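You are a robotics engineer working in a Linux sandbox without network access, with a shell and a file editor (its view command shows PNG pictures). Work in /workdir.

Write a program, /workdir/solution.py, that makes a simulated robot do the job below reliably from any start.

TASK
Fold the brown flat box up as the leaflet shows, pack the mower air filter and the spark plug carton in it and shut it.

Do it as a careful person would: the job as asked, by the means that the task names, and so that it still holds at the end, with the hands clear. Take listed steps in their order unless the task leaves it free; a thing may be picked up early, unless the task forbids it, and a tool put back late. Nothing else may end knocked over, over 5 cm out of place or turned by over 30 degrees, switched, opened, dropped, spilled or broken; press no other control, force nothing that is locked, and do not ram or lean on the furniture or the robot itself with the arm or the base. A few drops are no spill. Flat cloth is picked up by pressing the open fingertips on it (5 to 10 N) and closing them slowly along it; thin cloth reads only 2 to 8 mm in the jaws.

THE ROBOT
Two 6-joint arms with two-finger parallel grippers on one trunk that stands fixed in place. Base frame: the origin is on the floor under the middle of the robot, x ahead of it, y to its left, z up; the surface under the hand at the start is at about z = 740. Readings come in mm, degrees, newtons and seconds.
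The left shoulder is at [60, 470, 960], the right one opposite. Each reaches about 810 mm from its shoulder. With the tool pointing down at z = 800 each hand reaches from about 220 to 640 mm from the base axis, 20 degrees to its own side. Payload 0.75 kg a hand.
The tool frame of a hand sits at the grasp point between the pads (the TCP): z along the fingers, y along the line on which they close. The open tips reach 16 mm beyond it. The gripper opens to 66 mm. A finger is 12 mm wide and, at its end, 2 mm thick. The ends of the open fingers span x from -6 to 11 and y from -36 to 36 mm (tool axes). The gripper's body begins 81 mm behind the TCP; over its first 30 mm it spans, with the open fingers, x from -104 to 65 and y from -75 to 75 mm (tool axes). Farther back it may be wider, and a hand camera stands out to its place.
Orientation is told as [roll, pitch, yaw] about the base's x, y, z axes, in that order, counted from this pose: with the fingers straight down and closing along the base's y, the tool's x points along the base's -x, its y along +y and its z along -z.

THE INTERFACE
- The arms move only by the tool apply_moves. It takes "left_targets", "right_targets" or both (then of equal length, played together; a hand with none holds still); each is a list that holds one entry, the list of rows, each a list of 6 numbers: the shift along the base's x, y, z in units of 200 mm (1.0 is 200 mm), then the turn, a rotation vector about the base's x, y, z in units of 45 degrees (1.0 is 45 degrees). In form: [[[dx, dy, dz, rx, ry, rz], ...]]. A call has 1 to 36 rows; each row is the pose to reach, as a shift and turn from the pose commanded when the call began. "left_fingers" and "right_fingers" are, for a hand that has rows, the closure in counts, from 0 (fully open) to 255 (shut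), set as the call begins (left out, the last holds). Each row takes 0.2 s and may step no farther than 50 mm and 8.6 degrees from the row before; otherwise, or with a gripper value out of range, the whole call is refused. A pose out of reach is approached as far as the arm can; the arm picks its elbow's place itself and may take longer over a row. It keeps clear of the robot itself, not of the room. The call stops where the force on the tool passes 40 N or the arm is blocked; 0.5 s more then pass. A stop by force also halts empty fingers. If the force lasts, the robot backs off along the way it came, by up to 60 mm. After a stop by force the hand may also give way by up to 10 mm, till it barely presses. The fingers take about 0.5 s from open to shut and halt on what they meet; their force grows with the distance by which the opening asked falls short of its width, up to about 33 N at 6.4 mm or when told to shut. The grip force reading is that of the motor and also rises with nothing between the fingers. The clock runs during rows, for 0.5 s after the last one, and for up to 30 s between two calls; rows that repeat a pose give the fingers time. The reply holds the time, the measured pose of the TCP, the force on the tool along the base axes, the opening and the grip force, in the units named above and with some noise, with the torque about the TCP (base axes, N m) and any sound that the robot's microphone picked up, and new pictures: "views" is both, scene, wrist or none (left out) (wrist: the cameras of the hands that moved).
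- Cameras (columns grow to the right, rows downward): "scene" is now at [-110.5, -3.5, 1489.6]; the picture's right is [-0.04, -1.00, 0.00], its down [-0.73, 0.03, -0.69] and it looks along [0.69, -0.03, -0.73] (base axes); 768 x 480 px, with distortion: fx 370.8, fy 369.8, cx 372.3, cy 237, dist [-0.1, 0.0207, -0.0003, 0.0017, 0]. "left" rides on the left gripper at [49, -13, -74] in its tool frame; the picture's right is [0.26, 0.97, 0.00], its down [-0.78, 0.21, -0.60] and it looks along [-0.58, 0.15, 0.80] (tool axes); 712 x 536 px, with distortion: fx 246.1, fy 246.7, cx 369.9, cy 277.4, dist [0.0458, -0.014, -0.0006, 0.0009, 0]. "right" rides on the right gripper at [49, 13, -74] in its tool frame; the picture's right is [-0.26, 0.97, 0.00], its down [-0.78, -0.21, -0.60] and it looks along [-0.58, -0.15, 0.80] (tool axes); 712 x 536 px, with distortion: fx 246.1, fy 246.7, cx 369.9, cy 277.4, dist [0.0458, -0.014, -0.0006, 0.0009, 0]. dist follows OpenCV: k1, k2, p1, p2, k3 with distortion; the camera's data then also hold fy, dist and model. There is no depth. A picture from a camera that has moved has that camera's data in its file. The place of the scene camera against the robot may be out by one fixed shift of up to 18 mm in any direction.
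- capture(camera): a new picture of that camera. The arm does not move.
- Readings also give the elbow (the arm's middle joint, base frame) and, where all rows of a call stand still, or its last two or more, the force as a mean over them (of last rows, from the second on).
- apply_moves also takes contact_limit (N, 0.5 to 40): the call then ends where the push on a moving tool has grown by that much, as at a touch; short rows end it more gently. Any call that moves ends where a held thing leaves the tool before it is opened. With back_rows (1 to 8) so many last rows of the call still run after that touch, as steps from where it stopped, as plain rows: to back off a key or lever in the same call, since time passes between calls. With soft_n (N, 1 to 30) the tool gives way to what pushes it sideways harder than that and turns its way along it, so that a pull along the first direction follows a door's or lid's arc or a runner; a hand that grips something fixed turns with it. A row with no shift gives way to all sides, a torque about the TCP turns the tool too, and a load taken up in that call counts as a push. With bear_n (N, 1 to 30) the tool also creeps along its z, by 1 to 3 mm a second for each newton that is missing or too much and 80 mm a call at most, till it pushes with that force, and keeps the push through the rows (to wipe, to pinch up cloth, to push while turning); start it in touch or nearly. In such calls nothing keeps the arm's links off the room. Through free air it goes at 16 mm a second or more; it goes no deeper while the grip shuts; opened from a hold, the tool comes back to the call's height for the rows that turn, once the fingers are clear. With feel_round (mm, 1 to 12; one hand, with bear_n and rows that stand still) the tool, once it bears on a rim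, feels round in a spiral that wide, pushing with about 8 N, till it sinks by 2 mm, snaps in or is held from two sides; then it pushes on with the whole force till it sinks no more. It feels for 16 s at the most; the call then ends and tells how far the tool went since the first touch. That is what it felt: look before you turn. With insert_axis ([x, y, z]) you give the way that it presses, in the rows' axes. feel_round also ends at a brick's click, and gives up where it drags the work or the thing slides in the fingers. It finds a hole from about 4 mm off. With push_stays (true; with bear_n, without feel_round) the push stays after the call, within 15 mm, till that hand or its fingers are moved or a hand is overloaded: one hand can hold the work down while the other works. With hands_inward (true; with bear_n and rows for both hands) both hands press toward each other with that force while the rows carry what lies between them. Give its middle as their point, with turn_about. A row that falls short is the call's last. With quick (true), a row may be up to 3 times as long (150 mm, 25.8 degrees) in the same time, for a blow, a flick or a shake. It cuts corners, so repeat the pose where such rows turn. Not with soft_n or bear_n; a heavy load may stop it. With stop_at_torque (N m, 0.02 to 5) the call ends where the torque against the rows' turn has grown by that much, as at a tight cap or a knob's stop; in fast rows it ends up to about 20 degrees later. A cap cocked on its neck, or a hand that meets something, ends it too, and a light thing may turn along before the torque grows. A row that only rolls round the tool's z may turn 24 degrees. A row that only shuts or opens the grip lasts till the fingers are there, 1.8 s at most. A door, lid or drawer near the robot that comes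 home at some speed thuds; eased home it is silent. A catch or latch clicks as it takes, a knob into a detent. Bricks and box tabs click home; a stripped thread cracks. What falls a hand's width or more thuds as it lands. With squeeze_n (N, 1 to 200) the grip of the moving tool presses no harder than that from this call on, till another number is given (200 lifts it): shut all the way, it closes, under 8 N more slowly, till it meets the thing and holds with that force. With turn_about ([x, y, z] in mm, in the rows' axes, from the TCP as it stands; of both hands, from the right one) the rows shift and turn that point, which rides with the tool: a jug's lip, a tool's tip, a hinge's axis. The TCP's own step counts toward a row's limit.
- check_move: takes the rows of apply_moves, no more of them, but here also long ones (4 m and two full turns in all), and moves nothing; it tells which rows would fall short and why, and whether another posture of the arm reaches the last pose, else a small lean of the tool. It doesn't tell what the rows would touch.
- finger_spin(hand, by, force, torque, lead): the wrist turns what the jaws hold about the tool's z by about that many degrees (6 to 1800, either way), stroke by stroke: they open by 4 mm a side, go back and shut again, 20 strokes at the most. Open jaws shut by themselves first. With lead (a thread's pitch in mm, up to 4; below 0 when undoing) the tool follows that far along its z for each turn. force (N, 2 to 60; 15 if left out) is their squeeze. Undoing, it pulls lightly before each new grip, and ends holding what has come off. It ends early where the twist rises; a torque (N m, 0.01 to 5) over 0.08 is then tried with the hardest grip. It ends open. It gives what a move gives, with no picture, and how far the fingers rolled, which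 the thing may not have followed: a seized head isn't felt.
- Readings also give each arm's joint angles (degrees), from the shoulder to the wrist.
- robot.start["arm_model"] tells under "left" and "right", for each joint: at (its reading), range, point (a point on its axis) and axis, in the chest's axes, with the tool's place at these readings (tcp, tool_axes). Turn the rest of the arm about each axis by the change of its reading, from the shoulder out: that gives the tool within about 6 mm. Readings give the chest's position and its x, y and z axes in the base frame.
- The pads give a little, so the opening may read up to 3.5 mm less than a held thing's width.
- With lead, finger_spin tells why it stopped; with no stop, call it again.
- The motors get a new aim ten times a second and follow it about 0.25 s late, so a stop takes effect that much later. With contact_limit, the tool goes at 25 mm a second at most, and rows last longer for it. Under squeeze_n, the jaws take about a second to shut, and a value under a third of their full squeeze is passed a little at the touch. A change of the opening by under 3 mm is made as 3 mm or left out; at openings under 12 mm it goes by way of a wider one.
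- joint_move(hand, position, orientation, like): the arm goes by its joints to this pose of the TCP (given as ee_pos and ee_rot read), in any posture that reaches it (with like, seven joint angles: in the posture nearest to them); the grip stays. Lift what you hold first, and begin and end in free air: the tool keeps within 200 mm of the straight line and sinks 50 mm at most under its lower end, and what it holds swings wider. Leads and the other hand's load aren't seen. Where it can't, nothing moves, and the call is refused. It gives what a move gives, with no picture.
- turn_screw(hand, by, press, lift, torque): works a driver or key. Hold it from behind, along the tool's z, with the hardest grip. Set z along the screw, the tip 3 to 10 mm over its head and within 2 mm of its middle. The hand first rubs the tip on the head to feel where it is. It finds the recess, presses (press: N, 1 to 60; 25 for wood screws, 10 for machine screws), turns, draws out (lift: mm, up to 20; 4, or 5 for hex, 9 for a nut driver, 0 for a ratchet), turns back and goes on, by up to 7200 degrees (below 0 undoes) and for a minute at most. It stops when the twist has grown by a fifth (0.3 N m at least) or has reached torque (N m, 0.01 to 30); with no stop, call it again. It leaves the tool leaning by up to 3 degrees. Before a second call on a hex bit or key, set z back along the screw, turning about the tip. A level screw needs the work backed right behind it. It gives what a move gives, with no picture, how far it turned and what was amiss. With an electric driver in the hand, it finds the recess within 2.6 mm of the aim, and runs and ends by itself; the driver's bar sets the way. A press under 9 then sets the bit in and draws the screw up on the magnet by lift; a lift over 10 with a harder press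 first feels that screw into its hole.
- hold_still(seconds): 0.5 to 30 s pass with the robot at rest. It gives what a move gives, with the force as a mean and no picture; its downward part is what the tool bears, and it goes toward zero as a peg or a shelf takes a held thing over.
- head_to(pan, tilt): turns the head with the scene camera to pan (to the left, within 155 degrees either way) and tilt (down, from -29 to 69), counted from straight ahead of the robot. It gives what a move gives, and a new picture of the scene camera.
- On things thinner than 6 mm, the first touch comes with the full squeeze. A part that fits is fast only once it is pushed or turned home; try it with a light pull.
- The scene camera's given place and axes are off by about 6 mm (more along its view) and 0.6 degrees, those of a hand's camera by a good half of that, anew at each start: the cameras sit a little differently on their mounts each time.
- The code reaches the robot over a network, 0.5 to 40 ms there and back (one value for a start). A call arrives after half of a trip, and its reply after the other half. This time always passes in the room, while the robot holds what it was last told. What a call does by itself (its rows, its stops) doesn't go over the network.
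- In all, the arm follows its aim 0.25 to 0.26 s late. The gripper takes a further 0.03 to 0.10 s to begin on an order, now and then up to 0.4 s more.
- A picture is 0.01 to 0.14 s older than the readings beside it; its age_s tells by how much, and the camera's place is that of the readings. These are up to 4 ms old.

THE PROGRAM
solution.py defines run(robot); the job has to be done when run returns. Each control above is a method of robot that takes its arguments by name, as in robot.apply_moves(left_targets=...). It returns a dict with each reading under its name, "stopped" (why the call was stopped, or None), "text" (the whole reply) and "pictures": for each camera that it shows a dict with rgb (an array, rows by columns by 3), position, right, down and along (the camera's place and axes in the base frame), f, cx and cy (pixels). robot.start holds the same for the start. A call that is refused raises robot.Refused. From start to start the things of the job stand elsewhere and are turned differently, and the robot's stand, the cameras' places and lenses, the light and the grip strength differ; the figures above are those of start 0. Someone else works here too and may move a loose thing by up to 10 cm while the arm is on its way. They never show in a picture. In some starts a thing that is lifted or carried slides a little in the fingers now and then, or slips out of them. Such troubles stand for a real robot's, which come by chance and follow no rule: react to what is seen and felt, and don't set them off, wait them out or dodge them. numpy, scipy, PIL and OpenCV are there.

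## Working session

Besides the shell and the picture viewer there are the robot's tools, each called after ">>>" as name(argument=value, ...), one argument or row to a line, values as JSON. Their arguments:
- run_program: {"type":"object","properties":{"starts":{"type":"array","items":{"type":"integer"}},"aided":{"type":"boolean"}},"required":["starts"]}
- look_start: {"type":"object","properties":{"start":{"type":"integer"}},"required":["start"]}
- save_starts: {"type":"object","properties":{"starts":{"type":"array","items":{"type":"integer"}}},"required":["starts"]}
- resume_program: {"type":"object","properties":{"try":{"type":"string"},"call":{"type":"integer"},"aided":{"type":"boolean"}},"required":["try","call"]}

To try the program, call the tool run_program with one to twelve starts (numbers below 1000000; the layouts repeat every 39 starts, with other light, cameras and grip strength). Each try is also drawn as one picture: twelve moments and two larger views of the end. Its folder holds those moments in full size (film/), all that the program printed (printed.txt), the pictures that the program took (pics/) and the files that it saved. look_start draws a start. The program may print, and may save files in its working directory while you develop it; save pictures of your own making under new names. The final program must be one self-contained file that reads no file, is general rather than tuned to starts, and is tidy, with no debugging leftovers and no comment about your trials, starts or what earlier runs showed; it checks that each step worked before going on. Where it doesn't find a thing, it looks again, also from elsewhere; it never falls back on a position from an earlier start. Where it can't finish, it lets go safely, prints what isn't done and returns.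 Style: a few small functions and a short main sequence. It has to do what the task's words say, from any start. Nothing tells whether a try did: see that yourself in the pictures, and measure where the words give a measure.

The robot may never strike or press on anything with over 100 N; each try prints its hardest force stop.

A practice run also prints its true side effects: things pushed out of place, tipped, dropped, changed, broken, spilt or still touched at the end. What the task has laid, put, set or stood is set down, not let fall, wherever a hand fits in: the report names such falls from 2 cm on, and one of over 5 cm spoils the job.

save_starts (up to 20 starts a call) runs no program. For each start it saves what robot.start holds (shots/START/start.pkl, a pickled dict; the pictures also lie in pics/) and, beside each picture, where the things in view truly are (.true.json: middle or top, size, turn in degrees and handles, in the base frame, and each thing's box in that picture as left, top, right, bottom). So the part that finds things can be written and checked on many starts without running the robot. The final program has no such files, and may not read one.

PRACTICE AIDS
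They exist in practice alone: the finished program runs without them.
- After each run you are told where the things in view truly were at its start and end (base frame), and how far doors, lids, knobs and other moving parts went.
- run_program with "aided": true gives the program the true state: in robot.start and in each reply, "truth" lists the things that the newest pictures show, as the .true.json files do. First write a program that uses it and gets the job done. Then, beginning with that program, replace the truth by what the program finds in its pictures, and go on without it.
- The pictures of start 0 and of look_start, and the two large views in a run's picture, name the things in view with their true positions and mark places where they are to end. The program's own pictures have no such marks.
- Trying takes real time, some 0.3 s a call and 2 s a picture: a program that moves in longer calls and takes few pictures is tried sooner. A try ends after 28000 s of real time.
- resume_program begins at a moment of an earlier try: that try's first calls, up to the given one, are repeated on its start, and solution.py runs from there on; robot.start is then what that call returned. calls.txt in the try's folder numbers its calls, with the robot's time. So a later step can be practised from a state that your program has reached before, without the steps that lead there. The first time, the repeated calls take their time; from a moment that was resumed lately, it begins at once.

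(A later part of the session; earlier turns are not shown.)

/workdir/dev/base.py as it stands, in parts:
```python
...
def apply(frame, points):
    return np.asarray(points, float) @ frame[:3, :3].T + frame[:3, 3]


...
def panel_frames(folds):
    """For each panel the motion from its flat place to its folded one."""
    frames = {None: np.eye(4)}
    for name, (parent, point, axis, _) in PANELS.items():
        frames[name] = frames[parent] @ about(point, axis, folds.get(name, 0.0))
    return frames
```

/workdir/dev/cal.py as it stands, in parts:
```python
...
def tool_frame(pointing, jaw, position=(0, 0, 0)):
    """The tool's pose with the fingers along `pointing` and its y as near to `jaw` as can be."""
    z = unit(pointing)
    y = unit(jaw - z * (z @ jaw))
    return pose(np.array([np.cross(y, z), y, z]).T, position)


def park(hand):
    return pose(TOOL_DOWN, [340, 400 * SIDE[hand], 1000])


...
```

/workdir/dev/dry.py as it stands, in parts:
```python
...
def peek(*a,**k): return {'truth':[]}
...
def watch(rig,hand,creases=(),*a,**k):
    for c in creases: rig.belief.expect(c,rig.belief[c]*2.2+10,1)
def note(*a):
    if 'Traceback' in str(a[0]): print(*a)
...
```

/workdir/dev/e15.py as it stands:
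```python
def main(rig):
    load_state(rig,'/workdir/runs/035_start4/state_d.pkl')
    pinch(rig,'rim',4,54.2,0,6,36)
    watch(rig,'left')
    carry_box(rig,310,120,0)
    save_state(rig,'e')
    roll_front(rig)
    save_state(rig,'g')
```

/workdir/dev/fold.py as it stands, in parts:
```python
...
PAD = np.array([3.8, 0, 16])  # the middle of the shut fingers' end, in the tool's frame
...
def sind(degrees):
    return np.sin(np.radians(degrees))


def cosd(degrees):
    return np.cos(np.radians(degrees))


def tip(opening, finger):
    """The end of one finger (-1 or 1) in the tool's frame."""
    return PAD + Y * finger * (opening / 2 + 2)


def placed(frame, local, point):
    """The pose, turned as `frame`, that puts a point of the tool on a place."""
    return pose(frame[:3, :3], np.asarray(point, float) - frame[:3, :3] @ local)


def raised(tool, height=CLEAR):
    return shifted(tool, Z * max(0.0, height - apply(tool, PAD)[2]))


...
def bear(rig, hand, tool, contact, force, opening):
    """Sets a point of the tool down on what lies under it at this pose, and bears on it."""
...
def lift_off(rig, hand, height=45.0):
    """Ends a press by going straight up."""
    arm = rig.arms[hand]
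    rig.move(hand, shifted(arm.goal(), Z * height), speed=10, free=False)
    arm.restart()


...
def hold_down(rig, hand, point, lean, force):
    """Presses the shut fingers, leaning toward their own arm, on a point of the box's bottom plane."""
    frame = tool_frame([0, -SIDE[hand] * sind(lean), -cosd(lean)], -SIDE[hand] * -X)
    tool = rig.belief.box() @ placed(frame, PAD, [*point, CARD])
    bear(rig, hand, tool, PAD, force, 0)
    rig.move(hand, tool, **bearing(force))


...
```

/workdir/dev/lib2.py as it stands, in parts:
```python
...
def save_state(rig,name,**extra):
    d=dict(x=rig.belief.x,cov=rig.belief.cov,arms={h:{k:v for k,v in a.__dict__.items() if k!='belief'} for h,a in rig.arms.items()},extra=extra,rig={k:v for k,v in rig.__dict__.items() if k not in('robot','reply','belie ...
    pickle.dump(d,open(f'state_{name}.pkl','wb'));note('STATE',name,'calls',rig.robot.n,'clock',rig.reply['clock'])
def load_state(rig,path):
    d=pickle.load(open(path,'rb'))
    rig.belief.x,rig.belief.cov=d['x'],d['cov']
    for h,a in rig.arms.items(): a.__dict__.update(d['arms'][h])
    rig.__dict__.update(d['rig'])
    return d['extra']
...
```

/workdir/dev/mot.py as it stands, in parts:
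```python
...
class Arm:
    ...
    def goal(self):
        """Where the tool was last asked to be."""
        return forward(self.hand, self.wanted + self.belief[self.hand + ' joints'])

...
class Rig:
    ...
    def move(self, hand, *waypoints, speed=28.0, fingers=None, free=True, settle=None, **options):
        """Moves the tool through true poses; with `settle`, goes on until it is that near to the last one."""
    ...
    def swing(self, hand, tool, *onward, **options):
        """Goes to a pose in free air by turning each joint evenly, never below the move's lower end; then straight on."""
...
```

```bash
cd /workdir; cat dev/vis.py; cat dev/b.sh dev/l.sh
```

```text
# ---------------------------------------------------------------- seeing

class View:
    """An undistorted picture, with the camera's pose as it was read."""

    def __init__(self, picture):
        self.matrix = np.array([[picture['f'], 0, picture['cx']],
                                [0, picture.get('fy', picture['f']), picture['cy']], [0, 0, 1]])
        rgb, dist = np.ascontiguousarray(picture['rgb']), np.array(picture.get('dist', np.zeros(5)), float)
        self.rgb = cv2.GaussianBlur(cv2.undistort(rgb, self.matrix, dist).astype(np.float32), (0, 0), 0.7)
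        axes = np.array([picture['right'], picture['down'], picture['along']], float).T
        self.pose = pose(Rotation.from_matrix(axes).as_matrix(), picture['position'])

    def pixels(self, points):
        """Pixels of points that are given in the camera's frame."""
        image = points @ self.matrix.T
        return image[..., :2] / np.maximum(image[..., 2:], 1.0)

    def colours(self, pixels):
        pixels = pixels.astype(np.float32)
        return cv2.remap(self.rgb, pixels[..., 0], pixels[..., 1], cv2.INTER_LINEAR)

    def on_level(self, pixels, height, camera=None):
        """Where the rays through these pixels meet a level plane."""
        camera = self.pose if camera is None else camera
        pixels = np.asarray(pixels, float)
        rays = np.concatenate([pixels, np.ones_like(pixels[..., :1])], -1) @ inv(self.matrix).T @ camera[:3, :3].T
        return camera[:3, 3] + rays * ((height - camera[2, 3]) / np.minimum(rays[..., 2:], -1e-3))


def warmth(rgb):
    """Above zero on brown card, below zero on the blue table."""
    return (rgb[..., 0] - rgb[..., 2]) / (rgb.sum(-1) + 30)


def inside(outline, points):
    """Which points lie inside a polygon."""
    a, b = outline, np.roll(outline, -1, 0)
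    x, y = points[:, :1], points[:, 1:2]
    crossing = (a[:, 1] > y) != (b[:, 1] > y)
    cut = a[:, 0] + (y - a[:, 1]) * (b[:, 0] - a[:, 0]) / (b[:, 1] - a[:, 1] + 1e-12)
    return (crossing & (x < cut)).sum(1) % 2 == 1


def first_hits(frames, eye, points):
    """For the rays from the eye through the points: the first panel met (-1: none) and how far past the point."""
    nearest, panel = np.full(len(points), np.inf), np.full(len(points), -1)
    lengths = np.linalg.norm(points - eye, axis=1)
    for index, (name, (_, _, _, outline)) in enumerate(PANELS.items()):
        back = inv(frames[name])
        origin = apply(back, eye)
        rays = apply(back, points) - origin
        for level in (0.0, CARD):
            share = (level - origin[2]) / (rays[:, 2] + 1e-12)
            past = (share - 1) * lengths
            hit = (share > 0) & (past < nearest) & inside(outline, origin[:2] + rays[:, :2] * share[:, None])
            nearest[hit], panel[hit] = past[hit], index
    return panel, nearest


def edge_samples(spacing=5.0):
    """Points along all panels' edges in the flat box: panel index, point, outward normal."""
    owners, points, normals = [], [], []
    for index, (_, _, _, outline) in enumerate(PANELS.values()):
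        for a, b in zip(outline, np.roll(outline, -1, 0)):
            count = int(np.linalg.norm(b - a) / spacing)
            along = unit(b - a)
            for share in (np.arange(count) + 0.5) / max(count, 1):
                owners.append(index)
                points.append([*(a + (b - a) * share), CARD / 2])
                normals.append([along[1], -along[0], 0])
    return np.array(owners), np.array(points), np.array(normals)


EDGE_OWNER, EDGE_POINT, EDGE_NORMAL = edge_samples()
NAMES = list(PANELS)


def carried_by(creases):
    """The panels that move with these creases."""
    moved = list(creases)
    for name, (parent, *_) in PANELS.items():
        if parent in moved and name not in moved:
            moved.append(name)
    return moved


def visible_edges(view, camera, folds):
    """The edge points that a camera (pose in the box's frame) sees: their panel, their place on the flat box,
    their outward direction in the picture, and the panel that lies behind them (-1: none)."""
    frames = panel_frames(folds)
    stack = np.array([frames[name] for name in NAMES])[EDGE_OWNER]
    points = np.einsum('nij,nj->ni', stack[:, :3, :3], EDGE_POINT) + stack[:, :3, 3]
    outward, face = np.einsum('nij,nj->ni', stack[:, :3, :3], EDGE_NORMAL), stack[:, :3, 2]
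    eye, back = camera[:3, 3], inv(camera)
    along = np.cross(face, outward)
    across = unit(np.cross(along, points - eye))
    across *= np.sign((across * outward).sum(1, keepdims=True))
    lift = np.sign((across * face).sum(1, keepdims=True)) * CARD / 2
    points = points + face * lift
    seen = apply(back, points)
    pixels = view.pixels(seen)
    step = view.pixels(apply(back, points + along)) - pixels
    normals = unit(step[:, ::-1] * [1, -1] + 1e-9)
    normals *= np.sign(((view.pixels(apply(back, points + across)) - pixels) * normals).sum(1, keepdims=True))
    margin = across * np.maximum(2.0, 2.5 * seen[:, 2:] / view.matrix[0, 0])
    front, front_past = first_hits(frames, eye, points - margin)
    behind, behind_past = first_hits(frames, eye, points + margin)
    height, width = view.rgb.shape[:2]
    good = ((seen[:, 2] > 25) & (pixels > 3).all(1) & (pixels < [width - 4, height - 4]).all(1)
            & (front == EDGE_OWNER) & (behind != EDGE_OWNER) & (behind_past > -2))
    return EDGE_OWNER[good], (EDGE_POINT + Z * lift)[good], normals[good], behind[good], behind_past[good]


def place_edges(owners, flat, folds):
    frames = panel_frames(folds)
    stack = np.array([frames[name] for name in NAMES])[owners]
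    return np.einsum('nij,nj->ni', stack[:, :3, :3], flat) + stack[:, :3, 3]


def find_outline(view, pixels, normals, reach):
    """How far along each normal the card ends and the blue table begins (nan where that is not seen)."""
    offsets = np.arange(-reach - 5, reach + 6.0)
    rgb = view.colours(pixels[:, None] + normals[:, None] * offsets[:, None])
    warm, light = warmth(rgb), rgb.sum(-1)
    signal = rgb[..., 0] - rgb[..., 2]
    slope = signal[:, 4:-6] - signal[:, 6:-4]
    likely = ((warm[:, 2:-8] > 0.04) & (warm[:, 8:-2] < -0.02) & (light[:, 2:-8] > 110) & (light[:, 10:] > 110))
    score = np.where(likely, slope / (1 + (offsets[5:-5] / reach) ** 2), 0)
    return np.where(score.max(1) > 4, peak(slope, score.argmax(1)) - reach, np.nan)


def outline_score(view, camera, folds):
    """How well a picture shows card just inside, and the table just outside, the outline of a box folded like this."""
    owners, flat, normals, behind, _ = visible_edges(view, camera, folds)
    pixels = view.pixels(apply(inv(camera), place_edges(owners, flat, folds)))
    if not len(pixels):
        return 0.0
    rgb = view.colours(pixels[:, None] + normals[:, None] * np.array([-3.0, 3.0])[:, None])
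    card, table = (warmth(rgb) > 0.04) & (rgb.sum(-1) > 70), (warmth(rgb) < -0.02) & (rgb.sum(-1) > 110)
    wrong = table[:, 0] | np.where(behind < 0, card[:, 1], table[:, 1])
    return float((card[:, 0] & table[:, 1] & (behind < 0)).sum() - wrong.sum())


def peak(slope, best):
    """Sub-pixel place of each row's maximum near the column `best`."""
    rows, best = np.arange(len(best)), np.clip(best, 1, slope.shape[1] - 2)
    low, top, high = slope[rows, best - 1], slope[rows, best], slope[rows, best + 1]
    return best + np.clip(0.5 * (high - low) / np.maximum(2 * top - low - high, 1e-3), -1, 1)


def finger_outline():
    """Points on the open fingertips' outline in the tool's frame, with the outline's direction and outer side."""
    points = []
    for s in (1, -1):
        points += [([x, s * 33, 16], X, Z) for x in np.linspace(0.8, 6.8, 6)]
        for d in np.linspace(4, 28, 9):
            points.append(([-1.2 - 0.18 * d, s * 33, 16 - d], [-0.18, 0, -1], -X))
            points.append(([8.85 + 0.2 * d, s * (34 + 0.42 * d), 16 - d], [0.2, s * 0.42, -1], X + s * Y))
    return np.array(points, float).transpose(1, 0, 2)


def mount_shift(view, mount):
    """How far a hand camera sits from its nominal mount, from where it sees the open fingertips; None if unclear."""
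    points, along, outward = finger_outline()

    def pixels(shift, extra=0):
        return view.pixels(apply(inv(mount), points + extra - shift))

    shift = np.zeros(3)
    for reach in (22, 14, 8, 4, 4):
        start = pixels(shift)
        normals = unit((pixels(shift, along) - start)[:, ::-1] * [1, -1])
        normals *= np.sign(((pixels(shift, outward) - start) * normals).sum(1, keepdims=True))
        light = view.colours(start[:, None] + normals[:, None] * np.arange(-reach - 1, reach + 2.0)[:, None]).sum(-1)
        slope = light[:, 2:] - light[:, :-2]
        best = (slope / (light[:, 1:-1] + 100)).argmax(1)
        target = start + normals * (peak(slope, best) - reach)[:, None]
        fit = least_squares(lambda x: np.r_[((pixels(x) - target) * normals).sum(1), x / 6], shift, loss='soft_l1')
        shift = fit.x
    return shift if np.median(np.abs(fit.fun)) < 1.3 else None


def table_map(view, camera, cell=4.0):
    """The picture as a plan of the table, and the base x, y of each of its cells."""
    grid = np.stack(np.meshgrid(np.arange(60, 800, cell), np.arange(-520, 700, cell), indexing='ij'), -1)
    points = np.concatenate([grid, np.full_like(grid[..., :1], TABLE + CARD)], -1)
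    return view.colours(view.pixels(apply(inv(camera), points))), grid


def find_flat_box(view, cell=4.0, half=85):
    """Rough x, y and turn of the flat box in a picture, or None."""
    rgb, grid = table_map(view, view.pose, cell)
    warm, lit = warmth(rgb), rgb.sum(-1) > 150
    evidence = (lit & (warm > 0.06)).astype(np.float32) - (lit & (warm < -0.03))
    evidence = np.pad(evidence, half)
    best = (-np.inf,)
    for yaw in range(-180, 180, 3):
        shape = np.zeros((2 * half + 1,) * 2, np.uint8)
        for _, _, _, outline in PANELS.values():
            corners = outline @ turn(Z, yaw)[:2, :2].T / cell + half
            cv2.fillPoly(shape, [np.round(corners[:, ::-1]).astype(np.int32)], 1)
        stencil = 2.0 * shape - cv2.dilate(shape, np.ones((7, 7), np.uint8))
        score = cv2.matchTemplate(evidence, stencil.astype(np.float32), cv2.TM_CCORR) / shape.sum()
        if score.max() > best[0]:
            best = (score.max(), *grid[np.unravel_index(score.argmax(), score.shape)], yaw)
    return np.array(best[1:]) if best[0] > 0.45 else None


class Belief:
    """A Kalman filter over what is only roughly known: the joints' zero errors, the cameras' mounts,
    the box's place on the table and the angles of its creases."""

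    SPREAD = {'left joints': [1.2] * 3 + [3.0] * 3, 'left mount': [3.0] * 3 + [0.25] * 3,
              'right joints': [1.2] * 3 + [3.0] * 3, 'right mount': [3.0] * 3 + [0.25] * 3,
              'scene mount': [12.0] * 3 + [0.6] * 3, 'jitter': [0.6] * 3 + [0.15] * 3, 'box': [20.0, 20.0, 4.0],
              **{name: [1e-3] for name in NAMES[1:]}}

    def __init__(self):
        ends = np.cumsum([len(spread) for spread in self.SPREAD.values()])
        self.at = {key: np.arange(end - len(spread), end) for (key, spread), end in zip(self.SPREAD.items(), ends)}
        self.x = np.zeros(ends[-1])
        self.cov = np.diag(np.concatenate(list(self.SPREAD.values())) ** 2)

    def __getitem__(self, key):
        values = self.x[self.at[key]]
        return values[0] if len(values) == 1 else values

    def expect(self, key, value, spread):
        """Replaces what is known about a quantity."""
        at = self.at[key]
        self.x[at] = value
        self.cov[at, :] = self.cov[:, at] = 0
        self.cov[at, at] = np.square(spread)

    def loosen(self, key, spread):
        self.cov[self.at[key], self.at[key]] += np.square(spread)

    def doubt(self, key):
        return np.sqrt(self.cov[self.at[key], self.at[key]])

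    def box(self, x=None):
        px, py, yaw = (self.x if x is None else x)[self.at['box']]
        return pose(turn(Z, yaw), [px, py, TABLE])

    def folds(self, x=None):
        return {name: (self.x if x is None else x)[self.at[name][0]] for name in NAMES[1:]}

    def camera(self, name, view, reply, x=None):
        """The true pose of the camera that took a picture."""
        x = self.x if x is None else x
        error = x[self.at[name + ' mount']] + x[self.at['jitter']] * (name != 'scene')
        error = pose(from_rotvec(error[3:]), error[:3])
        if name == 'scene':
            return view.pose @ error
        tool = read_pose(reply, name)
        joints = inverse(name, tool, read_joints(reply, name))
        return forward(name, joints + x[self.at[name + ' joints']]) @ error @ inv(tool) @ view.pose

    def scan(self, name, view, reply, creases, angles):
        """Tries these angles on the creases, and expects the one that suits the picture best."""
        camera = inv(self.box()) @ self.camera(name, view, reply)
        scores = [outline_score(view, camera, {**self.folds(), **dict.fromkeys(creases, angle)}) for angle in angles]
        scores = np.convolve(np.pad(scores, 1, 'edge'), [0.2, 0.6, 0.2], 'valid')
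        note('scan', creases, *[f'{a:.0f}:{s:.0f}' for a, s in zip(angles, scores - scores.max()) if s > -12])
        for crease in creases:
            self.expect(crease, angles[scores.argmax()], 3.0)

    def update(self, name, view, reply, reaches=(12, 8, 5, 3, 3), skip=()):
        """Fits the box's edges, but for the panels in `skip`, to a picture. Returns how many edge points agree."""
        self.expect('jitter', 0.0, self.SPREAD['jitter'])
        prior, x = inv(self.cov), self.x.copy()
        keys = [key for key in self.at if key.split()[0] not in {'left', 'right', 'scene'} - {name}]
        free = [i for key in keys for i in self.at[key] if self.cov[i, i] > 1e-4]

        def in_box(x):
            return inv(self.box(x)) @ self.camera(name, view, reply, x)

        def predicted(x):
            return view.pixels(apply(inv(in_box(x)), place_edges(owners, flat, self.folds(x))))

        for reach in reaches:
            owners, flat, normals, behind, _ = visible_edges(view, in_box(x), self.folds(x))
            if len(owners) < 10:
                return 0
            pixels = predicted(x)
            offset = np.where((behind < 0) & ~np.isin(owners, [NAMES.index(panel) for panel in skip]), find_outline(view, pixels, normals, reach), np.nan)
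            found = ~np.isnan(offset)
            owners, flat, normals, pixels, offset = owners[found], flat[found], normals[found], pixels[found], offset[found]
            if len(owners) < 10:
                return 0
            slopes = np.zeros((len(owners), len(x)))
            for i in free:
                slopes[:, i] = ((predicted(x + np.eye(len(x))[i] * 0.01) - pixels) * normals).sum(1) / 0.01
            step = np.zeros(len(x))
            for scale in reach / np.array([1.0, 2, 3, 4, 5]):
                error = offset - slopes @ step
                weight = 1 / (1 + (error / scale) ** 2) ** 2 / (scale + 1) ** 2
                information = prior + slopes.T @ (slopes * weight[:, None])
                step = np.linalg.solve(information, slopes.T @ (weight * offset) + prior @ (self.x - x))
            x = x + step
        self.x, self.cov = x, inv(information)
        self.last = (view, in_box(x), int((np.abs(error) < 1).sum()), len(found), float(np.sqrt(np.mean(np.minimum(error ** 2, 4)))))
        return int((np.abs(error) < 1).sum())
#!/bin/bash
cd /workdir/dev; cat base.py vis.py mot.py cal.py $(for f in "$@"; do echo $f.py; done) lib2.py > ../solution.py; python3 -c "compile(open('/workdir/solution.py').read(),'s','exec')"
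cd /workdir; cut -c1-${2:-230} $(ls -d runs/*|tail -1)/log.txt | tail -n ${1:-60}
```

```bash
cd /workdir; cat dev/e16.py; grep -n "def main" -A12 solution.py; ls -la --time-style=full-iso dev/e15.py dev/e16.py solution.py; cat dev/v.py dev/dry.py dev/dbg.py
```

```text
def main(rig):
    load_state(rig,'/workdir/runs/032_start4/state_c.pkl')
    arm=rig.arms['left'];arm.read(rig.robot.start);arm.restart()
    c=arm.contact=tip(66,1);T=arm.tool();p=apply(T,c)
    def test(tag):
        rig.move('left',shifted(T,Z*14),speed=5,free=False);peek(rig,'left',tag);rig.move('left',T,speed=3,free=False)
    test('plain')
    rig.move('left',T,press=6)
    rig.move('left',*[about(p,X,a)@T for a in (5,10,15,10,5,0,-5,-10,-15,-10,-5,0)],press=6,speed=6)
    test('rock x')
    rig.move('left',T,press=6)
    rig.move('left',*[about(p,Y,a)@T for a in (-8,-16,-24)],press=6,speed=6);peek(rig,'left','upright')
    rig.move('left',*[about(p,Y,a)@T for a in (-16,-8,0)],press=6,speed=6)
    test('rock y')
978:def main(rig):
979-    load_state(rig,'/workdir/runs/035_start4/state_d.pkl')
980-    pinch(rig,'rim',4,54.2,0,6,36)
981-    watch(rig,'left')
982-    carry_box(rig,310,120,0)
983-    save_state(rig,'e')
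984-    roll_front(rig)
985-    save_state(rig,'g')
986-
987-import pickle,os
988-np.set_printoptions(precision=1,suppress=True,linewidth=220)
989-LOG=[];KD=[]
990-def told(rig,hand):
-rw-r--r-- 1 agent agent   228 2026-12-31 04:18:15.140769731 +0000 dev/e15.py
-rw-r--r-- 1 agent agent   729 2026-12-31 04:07:01.556414767 +0000 dev/e16.py
-rw-r--r-- 1 agent agent 49481 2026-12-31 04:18:15.146641946 +0000 solution.py
# v.py [run] idx...  : pictures of LOG entries with belief overlay (prefix r = raw)
from dbg import *
import glob
a=sys.argv[1:]
run=sorted(glob.glob('runs/*'))[-1]
if a[0].startswith('runs'): run=a.pop(0)
L=pickle.load(open(run+'/log.pkl','rb'))
ims=[]
for k in a:
    e=L[int(k.lstrip('r'))];b=Belief();b.x,b.cov=e['after'];o=e['reply'];c=e['camera'];v=View(o['pictures'][c])
    C=inv(b.box())@b.camera(c,v,o);sc=2 if c=='scene' else 1
    im=cv2.resize(np.clip(v.rgb[...,::-1],0,255).astype(np.uint8),None,fx=sc,fy=sc,interpolation=cv2.INTER_CUBIC) if k[0]=='r' else overlay(v,C,b.folds(),sc)
    if c=='scene':
        u,w=(v.pixels(apply(inv(C),[0,50,30]))*sc).astype(int);u=np.clip(u-356,0,im.shape[1]-712);w=np.clip(w-300,0,im.shape[0]-536);im=im[w:w+536,u:u+712].copy()
    cv2.putText(im,k,(5,25),0,0.8,(0,0,255),2);ims.append(im)
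sheet(ims,cols=int(os.environ.get('C',min(len(ims),3))),sc=float(os.environ.get('S',0.75 if len(ims)>2 else 1)))
# dry run of solution.py against an ideal kinematic robot (no pictures): finds exceptions and reach trouble
import sys,os,numpy as np,pickle
os.chdir('/workdir/tmp');src=open('/workdir/solution.py').read();exec(src)
class Fake:
    class Refused(Exception): pass
    def __init__(s): s.start=pickle.load(open('/workdir/shots/4/start.pkl','rb'))
    def __getattr__(s,k): return lambda *a,**kw: {**s.start,'stopped':None,'text':'','truth':[]}
def play(self,courses,fingers=None,free=True,press=0,**o):
    for h,c in courses.items():
        self.arms[h].rows(c,press);self.arms[h].joints=c[-1]
        if fingers and h in fingers: self.arms[h].opening=fingers[h] or min(self.arms[h].opening,45 if 'bear_n' in o else 2)
    return True
Rig.play=play;Rig.look=lambda *a,**k:100
def raw(rig,hand,motions,fingers=None,**o):
    a=rig.arms[hand];c=a.solve([m@a.tool() for m in motions])
    if c is None: raise Trouble('raw')
    a.joints=a.wanted=c[-1]
def peek(*a,**k): return {'truth':[]}
def probe(*a): return ''
def cl(*a): pass
def watch(rig,hand,creases=(),*a,**k):
    for c in creases: rig.belief.expect(c,rig.belief[c]*2.2+10,1)
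def note(*a):
    if 'Traceback' in str(a[0]): print(*a)
run(Fake());print('dry ok')
import sys,pickle,os
HERE=os.path.dirname(os.path.abspath(__file__))
for f in os.environ.get('PARTS','base vis').split(): exec(open(f'{HERE}/{f}.py').read())
np.set_printoptions(precision=1,suppress=True,linewidth=200)
TN={'right side':'side+','left side':'side-','front wall':'front','wall top':'rim','inner wall':'inner','back wall':'back','lid':'lid','lid flap':'flap',
 'right front ear':'front ear+','left front ear':'front ear-','right back ear':'back ear+','left back ear':'back ear-','right lid wing':'wing+','left lid wing':'wing-'}
def true_state(things):
    folds={};A=[];B=[];box=None
    for t in things:
        n=t['name']
        if n=='brown flat box': box=t
        if n[15:] in TN: folds[TN[n[15:]]]=t['now']
    if box is None: return None,folds
    F=panel_frames(folds)
    piv={'side+':(91.5,0),'side-':(-91.5,0),'front':(0,-81.5),'back':(0,81.6),'lid':(0,130.6),'rim':(0,-130.5),'front ear+':(116.7,-78.2),'front ear-':(-116.7,-78.2),'back ear+':(116.7,78.3),'back ear-':(-116.7,78.3),'wing+':(87,207.3),'wing-':(-87,207.3),'flap':(0,283.6),'inner':(0,-137.3)}
    A=[np.array([0,0.])];B=[box['centre'][:2]]
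    for t in things:
        k=TN.get(t['name'][15:])
        if k:
            p=PANELS[k][0];ok=True
            while p not in(None,'bottom'):
                ok&=p in folds;p=PANELS[p][0]
            if ok: A.append(apply(F[k],[*piv[k],1.5])[:2]);B.append(t['pivot'][:2])
    A=np.array(A);B=np.array(B);a=A-A.mean(0);b=B-B.mean(0)
    y=np.degrees(np.arctan2((a[:,0]*b[:,1]-a[:,1]*b[:,0]).sum(),(a*b).sum())) if len(A)>2 else box['yaw']
    R=turn(Z,y)
    return pose(R,[*(B.mean(0)-R[:2,:2]@A.mean(0)),TABLE]),folds
def overlay(view,camera,folds,scale=1,fit=None):
    im=np.clip(view.rgb[...,::-1],0,255).astype(np.uint8).copy()
    im=cv2.resize(im,None,fx=scale,fy=scale)
    o,flat,n,behind,_=visible_edges(view,camera,folds)
    px=view.pixels(apply(inv(camera),place_edges(o,flat,folds)))
    for p,b in zip(px,behind): cv2.circle(im,tuple(int(v) for v in ((p+0.5)*scale-0.5)*16),16,(0,0,255) if b<0 else (0,160,0),-1,cv2.LINE_AA,4)
    return im
def sheet(ims,cols=2,name='tmp/v.png',sc=1):
    h=max(i.shape[0] for i in ims);w=max(i.shape[1] for i in ims)
    ims=[cv2.copyMakeBorder(i,0,h-i.shape[0],0,w-i.shape[1],0) for i in ims]
    while len(ims)%cols: ims.append(ims[0]*0)
    a=np.vstack([np.hstack(ims[i:i+cols]) for i in range(0,len(ims),cols)])
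    cv2.imwrite(name,cv2.resize(a,None,fx=sc,fy=sc,interpolation=cv2.INTER_AREA))
```

>>> resume_program(
  try="runs/035_start4",
  call=235,
  aided=true,
)

```text
start 4: the program ran to its end; ended at 631 s after 79 calls; force stops 0; side effects: none; picture: runs/036_start4/film.png
truly, at the start (base frame, mm): brown flat box middle [303.0, 89.0, 741.0], turned 20.0 degrees; mower air filter middle [387.0, -162.0, 750.0], turned -9.0 degrees; brown flat box inside top [302.0, 91.0, 743.0], turned 20.0 degrees; spark plug carton middle [323.0, -303.0, 751.0], turned -81.0 degrees; brown flat box right side middle [412.0, 129.0, 741.0], turned to 0.0 degrees (shut 90.0, open 0.0); brown flat box front wall middle [340.0, -11.0, 741.0], turned to -0.0 degrees (shut 90.0, open 0.0); brown flat box wall top middle [349.0, -37.0, 741.0], turned to -0.0 degrees (shut 90.0, open 0.0); brown flat box right front ear middle [449.0, 28.0, 741.0], turned to -0.0 degrees (shut 90.0, open 0.0); brown flat box back wall middle [266.0, 189.0, 741.0], turned to -0.0 degrees (shut 90.0, open 0.0); brown flat box inner wall middle [359.0, -62.0, 741.0], turned to -0.0 degrees (shut 90.0, open 0.0); brown flat box left side middle [194.0, 49.0, 741.0], turned to 0.0 degrees (shut 90.0, open 0.0); brown flat box right back ear middle [375.0, 228.0, 741.0], turned to 0.0 degrees (shut 90.0, open 0.0); brown flat box left front ear middle [231.0, -52.0, 741.0], turned to -0.0 degrees (shut 90.0, open 0.0); leaflet middle [635.0, 157.0, 873.0], turned -86.0 degrees; brown flat box lid middle [231.0, 284.0, 741.0], turned to -0.0 degrees (shut 90.0, open 0.0); brown flat box right lid wing middle [330.0, 323.0, 741.0], turned to 0.0 degrees (shut 90.0, open 0.0)
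truly, at the end (base frame, mm): brown flat box middle [310.0, 206.0, 742.0], turned 1.0 degrees; mower air filter middle [387.0, -162.0, 750.0], turned -9.0 degrees; brown flat box inside top [310.0, 208.0, 743.0], turned 1.0 degrees; spark plug carton middle [323.0, -303.0, 751.0], turned -81.0 degrees; brown flat box inner wall middle [312.0, 96.0, 813.0], turned to 1.5 degrees (shut 90.0, open 0.0); brown flat box wall top middle [312.0, 97.0, 786.0], turned to 31.1 degrees (shut 90.0, open 0.0); brown flat box front wall middle [311.0, 111.0, 762.0], turned to 56.1 degrees (shut 90.0, open 0.0); brown flat box right front ear middle [380.0, 129.0, 772.0], turned to 91.2 degrees (shut 90.0, open 0.0); brown flat box left front ear middle [242.0, 128.0, 772.0], turned to 91.7 degrees (shut 90.0, open 0.0); brown flat box right side middle [408.0, 207.0, 765.0], turned to 76.6 degrees (shut 90.0, open 0.0); brown flat box left side middle [213.0, 205.0, 765.0], turned to 76.2 degrees (shut 90.0, open 0.0); brown flat box right back ear middle [380.0, 286.0, 772.0], turned to 88.7 degrees (shut 90.0, open 0.0); brown flat box lid middle [308.0, 413.0, 741.0], turned to -0.0 degrees (shut 90.0, open 0.0); brown flat box left back ear middle [239.0, 284.0, 772.0], turned to 89.2 degrees (shut 90.0, open 0.0); brown flat box right lid wing middle [414.0, 418.0, 742.0], turned to 0.1 degrees (shut 90.0, open 0.0); brown flat box back wall middle [309.0, 312.0, 741.0], turned to -0.0 degrees (shut 90.0, open 0.0)
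truly, parts that move: brown flat box right side turns from 90 (shut) to 0 (open) degrees: 0 at the start, 0 to 83.4 on the way, 76.6 at the end; brown flat box front wall turns from 90 (shut) to 0 (open) degrees: -0 at the start, -2.1 to 97.7 on the way, 56.1 at the end; brown flat box wall top turns from 90 (shut) to 0 (open) degrees: -0 at the start, -0.1 to 55.8 on the way, 31.1 at the end; brown flat box right front ear turns from 90 (shut) to 0 (open) degrees: -0 at the start, -0.1 to 152.8 on the way, 91.2 at the end; brown flat box back wall turns from 90 (shut) to 0 (open) degrees: -0 at the start, -0.6 to 0.5 on the way, -0 at the end; brown flat box inner wall turns from 90 (shut) to 0 (open) degrees: -0 at the start, -1.1 to 12.5 on the way, 1.5 at the end; brown flat box left side turns from 90 (shut) to 0 (open) degrees: 0 at the start, 0 to 82.7 on the way, 76.2 at the end; brown flat box right back ear turns from 90 (shut) to 0 (open) degrees: 0 at the start, 0 to 149.8 on the way, 88.7 at the end
```

```bash
cd /workdir; dev/l.sh 250 230 | grep -v "P 7 F"; python3 dev/v.py r0 r1 r2 r3 r4 r5 r6 r7 r8 2>&1 | tail -1
```

```text
l tips [59.7  0.1 34.5] [-5.8  0.6 37.3] z [ -2.5  -0.3 -57.2] err [-0.1 -3.4  6.1] P 0 F [-2. -2.  2.] w 65.5 0.1 t 505.6
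l tips [58.9  3.8  2.6] [-6.5  3.7  6.1] z [ -3.   -0.  -57.2] err [-0.7 -0.  -1.4] P 0 F [-2. -1. -5.] w 65.5 0.0 t 509.9
l tips [61.1  5.5  1.7] [-4.4  5.4  4.5] z [ -2.5   0.3 -57.2] err [1.3 1.6 3.3] P 0 F [-6. -6.  2.] w 65.5 0.0 t 511.0
l tips [60.5  5.9 -0.6] [-4.9  5.7  2.2] z [ -2.4   0.3 -57.2] err [0.7 1.9 1. ] P 24 F [ 8.  5. 20.] w 65.5 0.1 t 512.8
l tips [55.5  5.8 -0.4] [-4.3  5.6  2. ] z [ -2.3   0.4 -57.3] err [1.4 1.8 1. ] P 24 F [12.  9. 13.] w 59.8 14.2 t 514.1
l tips [51.7  6.  19.6] [-4.4  5.7  2.5] z [ 16.7   0.1 -54.8] err [0.8 2.  0.6] P 24 F [-0.  1. 25.] w 58.7 13.6 t 516.4
PEEK 0  516.4 [387.0, 197.0, 742.0] 2 t0 rim=12.1 inner=11.9 side+=80.4 front ear+=88.4 back ear+=89.1 side-=80.8 front ear-=89.7 back ear-=89.2
l tips [13.1  5.   3. ] z [ 33.5  -0.2 -46.5] err [ -4.9   1.2 -16.9] P 24 F [1. 3. 9.] w 0.0 0.1 t 519.3
PEEK 1  519.3 [387.0, 187.0, 742.0] 2 t0 rim=3.4 inner=-1.1 side+=80.4 front ear+=88.4 back ear+=88.9 side-=80.8 front ear-=89.7 back ear-=89.2
l tips [14.4  5.6  2.7] z [ 33.9   0.1 -46.2] err [ -3.8   1.8 -17.3] P 24 F [-11.  -6.  24.] w 0.0 0.1 t 520.3
PEEK 2 nut 520.3 [388.0, 185.0, 742.0] 2 t0 rim=3.4 inner=-1.1 side+=80.4 front ear+=88.4 back ear+=88.9 side-=80.8 front ear-=89.7 back ear-=89.2
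PEEK 3 held 520.3 [389.0, 182.0, 742.0] 2 t0 front=-1.5 rim=3.4 inner=-1.1 side+=80.4 front ear+=88.4 back ear+=88.9 side-=80.8 front ear-=89.7 back ear-=89.2
l tips [81.   4.5 65.3] [19.3  4.4 42.8] z [ 19.7   0.1 -53.8] err [  0.2   0.7 -22.1] P 0 F [ 2.  2. -4.] w 65.7 0.0 t 547.8
l tips [ 84.   6. 118.] [ 18.4   6.1 120.3] z [ -2.    0.6 -57.3] err [ 0.9  1.4 10.6] P 0 F [-12.  -8.  -2.] w 65.7 0.1 t 550.1
LOOK 4 left 86 (448, 0.5842802167080308) [391.1 176.1   1.3] side+=81 front ear+=88 back ear+=89 side-=81 front ear-=90 back ear-=89 | TRUE [391.0, 180.0, 742.0] 2 t0 rim=3.4 inner=-1.1 side+=80.4 front ear+=88.4 back ear+=88.9 si
  cheat 89 [391.2 176.2   1.4]
l tips [-105.9   86.3   61.6] [-105.6  111.6   57. ] z [  0.2 -10.3 -56.4] err [-0.5  0.   1.6] P 0 F [1. 1. 2.] w 25.7 0.0 t 555.5
l tips [-105.5   81.8   30. ] [-105.2  107.1   25.8] z [  0.1  -9.4 -56.5] err [ 0.   0.2 -0.2] P 0 F [2. 2. 2.] w 25.7 0.1 t 557.2
l tips [-105.4   92.7   26. ] [-105.4   94.9   25.6] z [ -0.   -9.3 -56.5] err [-0.  -0.5 -2.3] P 0 F [2. 4. 5.] w 2.3 29.7 t 558.1
grip True
l tips [-49.6   9.4  27.7] [-49.6  11.3  27.4] z [ -0.3  -9.5 -56.5] err [ 0.2 -0.7 -0.6] P 0 F [ 7.  7. -4.] w 2.0 29.8 t 563.7
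l tips [-50.4  -1.6  29.6] [-49.5  21.9  25.7] z [ -0.4  -9.5 -56.5] err [-0.1 -0.9 -0.5] P 0 F [ 5.  6. -4.] w 23.9 0.0 t 565.2
l tips [-52.4  -2.  109.7] [-51.5  21.6 105.8] z [ -0.6  -9.4 -56.5] err [-2.1 -1.3 -0.7] P 0 F [-0. -1. -4.] w 23.9 0.0 t 567.4
LOOK 5 left 24 (317, 0.7776357178996878) [310.3 119.6   0.2] rim=4 inner=-1 side+=81 front ear+=88 back ear+=89 side-=81 front ear-=90 back ear-=89 | TRUE [309.0, 122.0, 742.0] 1 t0 rim=3.4 inner=-1.1 side+=79.9 front ear+=88.4 ba
  cheat 24 [309.3 120.1   0.6]
STATE e calls 35 clock 567.4
l tips [ 0.5 26.7 36.9] z [  0.2 -33.2 -46.7] err [ 0.5 -0.1  1.7] P 0 F [ 1. -1.  3.] w 0.0 23.7 t 571.1
l tips [-0.7 27.6  9.8] z [  0.  -32.7 -47.1] err [-0.7  0.7 -1.3] P 0 F [-2.  3.  1.] w 0.0 23.4 t 573.6
l tips [ 0.9 25.1  8.8] z [  0.2 -33.3 -46.6] err [ 0.9 -1.7  3.5] P 0 F [-3.  3.  8.] w 0.0 23.6 t 574.9
l tips [ 1.2 25.1  8.5] z [  0.2 -33.3 -46.6] err [ 1.2 -1.6  3.2] P 20 F [ 1. -3. 17.] w 0.0 23.8 t 576.6
l tips [ 1.4 25.   8.4] z [  0.4 -33.3 -46.6] err [ 1.3 -1.7  3.1] P 20 F [-5.  6. 26.] w 0.0 23.6 t 577.5
PEEK 6  577.5 [310.0, 120.0, 741.0] 1 t0 rim=3.4 inner=-1.1 side+=79.9 front ear+=88.4 back ear+=88.9 side-=80.8 front ear-=89.7 back ear-=89.2
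r tips [   0.6 -199.4   30.9] [   1.3 -152.2   77.1] z [  1.  40. -41.] err [-3.1 -3.  -0.7] P 0 F [1. 0. 2.] w 66.1 0.0 t 582.1
r tips [   4.  -197.1    7.3] [   4.3 -150.4   54.2] z [ -0.2  40.6 -40.5] err [ 0.4 -1.1 -0.1] P 0 F [-3. -2. -1.] w 66.1 0.0 t 584.5
r tips [   5.5 -196.2    2.5] [   5.9 -149.8   49.6] z [  0.2  40.8 -40.2] err [ 1.8 -0.4  1.2] P 0 F [-1. -3.  4.] w 66.1 0.2 t 585.8
r tips [   6.  -196.7    1. ] [   6.3 -150.3   47.9] z [  0.3  40.7 -40.3] err [ 2.3 -0.9 -0.4] P 3 F [ 1. -2.  3.] w 65.9 0.2 t 586.8
PEEK 7  586.8 [311.0, 120.0, 741.0] 1 t0 rim=3.4 inner=-1.1 side+=79.9 front ear+=88.4 back ear+=88.9 side-=80.8 front ear-=89.7 back ear-=89.2
r tips [   8.7 -187.1    1.1] [   9.3 -140.1   47.6] z [  0.5  40.4 -40.7] err [ 5.1 -6.9 -0.4] P 3 F [ -4. -12.  11.] w 66.1 0.1 t 588.5
PEEK 8  588.5 [311.0, 120.0, 741.0] 1 t0 rim=3.4 inner=-1.1 side+=79.9 front ear+=88.4 back ear+=88.9 side-=80.8 front ear-=89.7 back ear-=89.2
r tips [   7.4 -146.    60.6] [  7.7 -98.8 106.9] z [  0.3  40.1 -40.9] err [ 3.6 -3.7 -4.3] P 0 F [-2. -4. -4.] w 66.1 0.0 t 591.5
PEEK 9  591.5 [311.0, 120.0, 741.0] 1 t0 front=34.4 rim=15.4 inner=8.6 side+=79.9 front ear+=88.4 back ear+=88.9 side-=80.8 front ear-=89.7 back ear-=89.2
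r tips [  8.2 -67.3  85.6] [  8.2 -45.8 106.8] z [  0.6  40.2 -40.8] err [ 4.2 -2.5 -0.1] P 0 F [-3. -8.  3.] w 30.2 0.2 t 594.4
PEEK 10  594.4 [311.0, 120.0, 741.0] 1 t0 front=92.5 rim=14.4 inner=7.2 side+=79.8 front ear+=103.8 back ear+=88.9 side-=80.6 front ear-=105.1 back ear-=89.2
r tips [  8.2 -42.6  63.6] [  8.3 -21.4  85. ] z [  0.7  40.8 -40.3] err [ 4.2 -0.4  2.8] P 0 F [-4. -9.  5.] w 30.1 0.0 t 596.3
PEEK 11  596.3 [311.0, 120.0, 741.0] 1 t0 front=96.3 rim=54.9 inner=12.5 side+=78.4 front ear+=132.9 back ear+=88.9 side-=76.4 front ear-=125.5 back ear-=89.2
STATE f calls 57 clock 596.3
l tips [ 0.  26.6 49.5] z [ -0.1 -32.8 -47. ] err [ 0.1 -0.3 -0.7] P 0 F [ 2. -3. -4.] w 0.0 23.3 t 609.0
l tips [ 35.6 281.  248.7] z [ -0.2   0.5 -57.3] err [2.  1.3 4.7] P 0 F [-5.  1. -3.] w 0.0 24.0 t 614.3
PEEK 12  614.3 [310.0, 122.0, 741.0] 1 t0 front=97.3 rim=55.8 inner=10.3 side+=74.4 front ear+=126.2 back ear+=88.9 side-=74.1 front ear-=126.5 back ear-=89.2
r tips [  8.7 -38.1  66. ] z [  0.6  41.1 -39.9] err [4.8 4.  5. ] P 0 F [2. 5. 4.] w 0.0 23.5 t 615.9
r tips [  9.6 -40.   66.8] z [  1.2  10.7 -56.3] err [5.4 2.1 5.9] P 0 F [ -6. -12.   2.] w 0.0 23.0 t 618.8
PEEK 13  618.8 [311.0, 146.0, 741.0] 1 t0 front=91.5 rim=43.4 inner=4.8 side+=76.5 front ear+=101.1 back ear+=88.8 side-=76.2 front ear-=101.4 back ear-=89.2
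r tips [ 11.1 -61.5  57.8] [ 11.2 -41.8  61.3] z [  1.   10.2 -56.4] err [7.  0.5 0.4] P 0 F [ 6. 12. -3.] w 20.0 0.1 t 620.1
r tips [ 10.3 -80.9  53.8] [ 10.4 -41.6  60.9] z [  0.9  10.3 -56.4] err [ 6.3  0.7 -0. ] P 0 F [ 6. 12. -3.] w 40.0 0.1 t 621.5
r tips [   9.5 -100.2   50.1] [ 10.  -41.3  61. ] z [  0.8  10.4 -56.3] err [ 5.8  1.  -0.1] P 0 F [ 6. 11. -3.] w 59.9 0.1 t 622.8
PEEK 14  622.8 [311.0, 198.0, 742.0] 1 t0 front=58.4 rim=31.8 inner=1.7 side+=76.6 front ear+=91.2 back ear+=88.7 side-=76.2 front ear-=91.8 back ear-=89.2
r tips [   9.3 -100.6   47.1] [  9.6 -44.2  54.3] z [  0.9   7.2 -56.8] err [5.4 0.4 3.3] P 0 F [ -5. -10.   1.] w 56.9 0.0 t 624.1
PEEK 15  624.1 [310.0, 200.0, 742.0] 1 t0 front=58.3 rim=31.5 inner=1.5 side+=76.6 front ear+=91.2 back ear+=88.7 side-=76.2 front ear-=91.8 back ear-=89.2
r tips [  9.2 -95.9  38.8] [  9.5 -46.1  42.2] z [  1.1   3.8 -57.2] err [5.3 0.7 3. ] P 0 F [ -5. -11.   2.] w 49.9 0.0 t 625.4
PEEK 16  625.4 [310.0, 204.0, 742.0] 1 t0 front=58.8 rim=31.4 inner=1.5 side+=76.6 front ear+=91.2 back ear+=88.7 side-=76.2 front ear-=91.7 back ear-=89.2
r tips [  9.4 -89.7  32.8] [  9.5 -51.9  32.9] z [  0.9   0.2 -57.3] err [5.4 1.3 3.9] P 0 F [ -5. -13.   1.] w 37.8 0.0 t 626.8
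PEEK 17  626.8 [310.0, 206.0, 742.0] 1 t0 front=57.0 rim=31.1 inner=1.5 side+=76.6 front ear+=91.2 back ear+=88.7 side-=76.2 front ear-=91.7 back ear-=89.2
r tips [ 10.3 -77.5  20.2] z [  0.8   0.2 -57.3] err [6.2 0.5 0.2] P 0 F [ 6. 12. -3.] w 0.0 23.6 t 628.1
[] dict_keys(['stopped', 'text', 'clock', 'left_ee_pos', 'left_ee_rot', 'left_contact_force', 'left_torque', 'left_grip_width', 'left_grasp_force', 'left_joint angles', 'left_elbow', 'right_ee_pos', 'right_ee_rot', 'right_contact_
PEEK 18  628.1 [310.0, 206.0, 742.0] 1 t0 front=56.1 rim=31.1 inner=1.5 side+=76.6 front ear+=91.2 back ear+=88.7 side-=76.2 front ear-=91.7 back ear-=89.2
r tips [ 10.6 -93.   20.1] [ 10.7 -62.9  20.2] z [  0.7   0.2 -57.3] err [ 6.6 -0.   0.1] P 0 F [ 6. 12. -4.] w 30.1 0.1 t 629.3
PEEK 19  629.3 [310.0, 206.0, 742.0] 1 t0 front=56.1 rim=31.1 inner=1.5 side+=76.6 front ear+=91.2 back ear+=88.7 side-=76.2 front ear-=91.7 back ear-=89.2
r tips [ 10.  -94.5 106.4] [ 10.2 -64.4 106.4] z [  0.8  -0.  -57.3] err [ 6.1 -1.5 -3.6] P 0 F [ 0.  0. -4.] w 30.1 0.1 t 631.4
LOOK 20 right 0  [309.3 120.1   0.6] rim=4 inner=-1 side+=80 front ear+=88 back ear+=89 side-=81 front ear-=90 back ear-=89 | TRUE [310.0, 206.0, 742.0] 1 t0 front=56.1 rim=31.1 inner=1.5 side+=76.6 front ear+=91.2 back ear+=88.7 
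  cheat 0 [310. 206.   1.]
STATE g calls 79 clock 631.4
```

View /workdir/runs/036_start4/film.png

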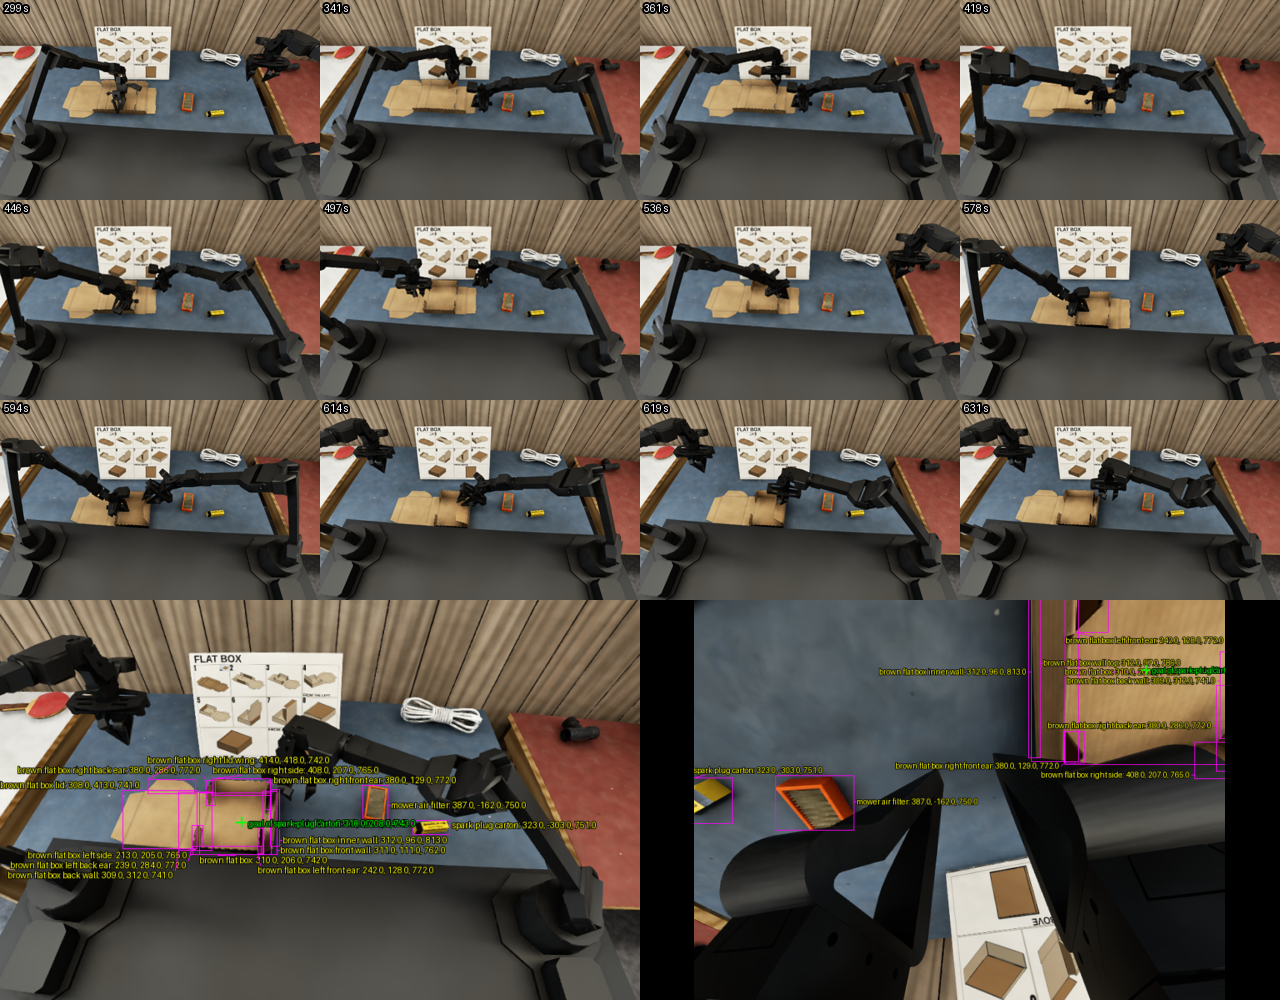

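```bash
cd /workdir
grep -n "567.4\|596.3" runs/036_start4/calls.txt | head
cat > dev/front.py <<'E'


def chain_point(front, upper, inset):
    """A point (box frame) on the inner wall's outer face, `inset` from its edge, at these angles of the front
    wall and of the two creases above it together."""
    rim = min(0.75 * upper, 90)
    return apply(panel_frames({'front': front, 'rim': rim, 'inner': upper - rim})['inner'], [0, -184.7 + inset, 0])


def raise_front(rig):
    arm, box = rig.arms['right'], rig.belief.box()
    rig.C = box

    def at(point):
        return box @ placed(tool_frame([0, sind(45), -cosd(45)], Y), PAD - Y * 33, point)

    bear(rig, 'right', at([0, -196, 1.5]), tip(66, -1), 3, 66)
    rig.move('right', at([0, -180, 1.5]), speed=4, press=3)
    rig.move('right', *[at(chain_point(a, 8 + a / 6, min(5 + a / 4, 15))) for a in range(10, 90, 10)], speed=8, free=False)
    peek(rig, 'scene')
    rig.move('right', at([0, -190, 75]), free=False, speed=15)
    peek(rig, 'right')


def roll_front(rig):
    arm, box = rig.arms['right'], rig.belief.box()

    def at(point, lean=45, opening=66):
        return box @ placed(tool_frame([0, sind(lean), -cosd(lean)], Y), PAD + Y * opening / 2, point)

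    rig.move('right', at([0, -185, 100]), at([0, -175, 62]), at(chain_point(45, 0, 10)), settle=2)
    peek(rig, 'right')
    rig.move('right', *[at(chain_point(a, a / 4, 8)) for a in (60, 70, 80, 88)], speed=8, free=False)
    peek(rig, 'scene')
    for upper in (40, 60, 80, 100):
        rig.move('right', *[at(chain_point(88, a, 4 + a / 8)) for a in (upper - 10, upper)], speed=8, free=False)
        peek(rig, 'scene')
    save_state(rig, 'f')
    for upper, opening in ((115, 48), (135, 38), (155, 26)):
        rig.move('right', at(chain_point(90, upper, 15), (180 - upper) / 2, opening), fingers=opening, squeeze_n=200, speed=6, free=False)
        peek(rig, 'right')
        if upper == 115:
            lift_off(rig, 'left')
            rig.swing('left', raised(rig.arms['left'].goal()), park('left'))
    rig.move('right', at([0, -78, 17], 0, 0), fingers=0, speed=6, free=False)
    note(rig.reply['text'])
    peek(rig, 'right')
    rig.move('right', arm.goal(), fingers=30, free=False)
    peek(rig, 'right')
    rig.move('right', raised(arm.goal()))
    watch(rig, 'right')
E
cat > dev/e17.py <<'E'
def main(rig):
    load_state(rig,'/workdir/runs/036_start4/state_e.pkl')
    hold_down(rig, 'left', (0, 30), 35, 20)
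    raise_front(rig)
    roll_front(rig)
    save_state(rig,'g')
E
dev/b.sh h2 fold front e17 && python3 dev/dry.py
```

```text
269:269 567.4 s apply_moves
270:270 567.4 s capture
290:290 596.3 s apply_moves
dry ok
```

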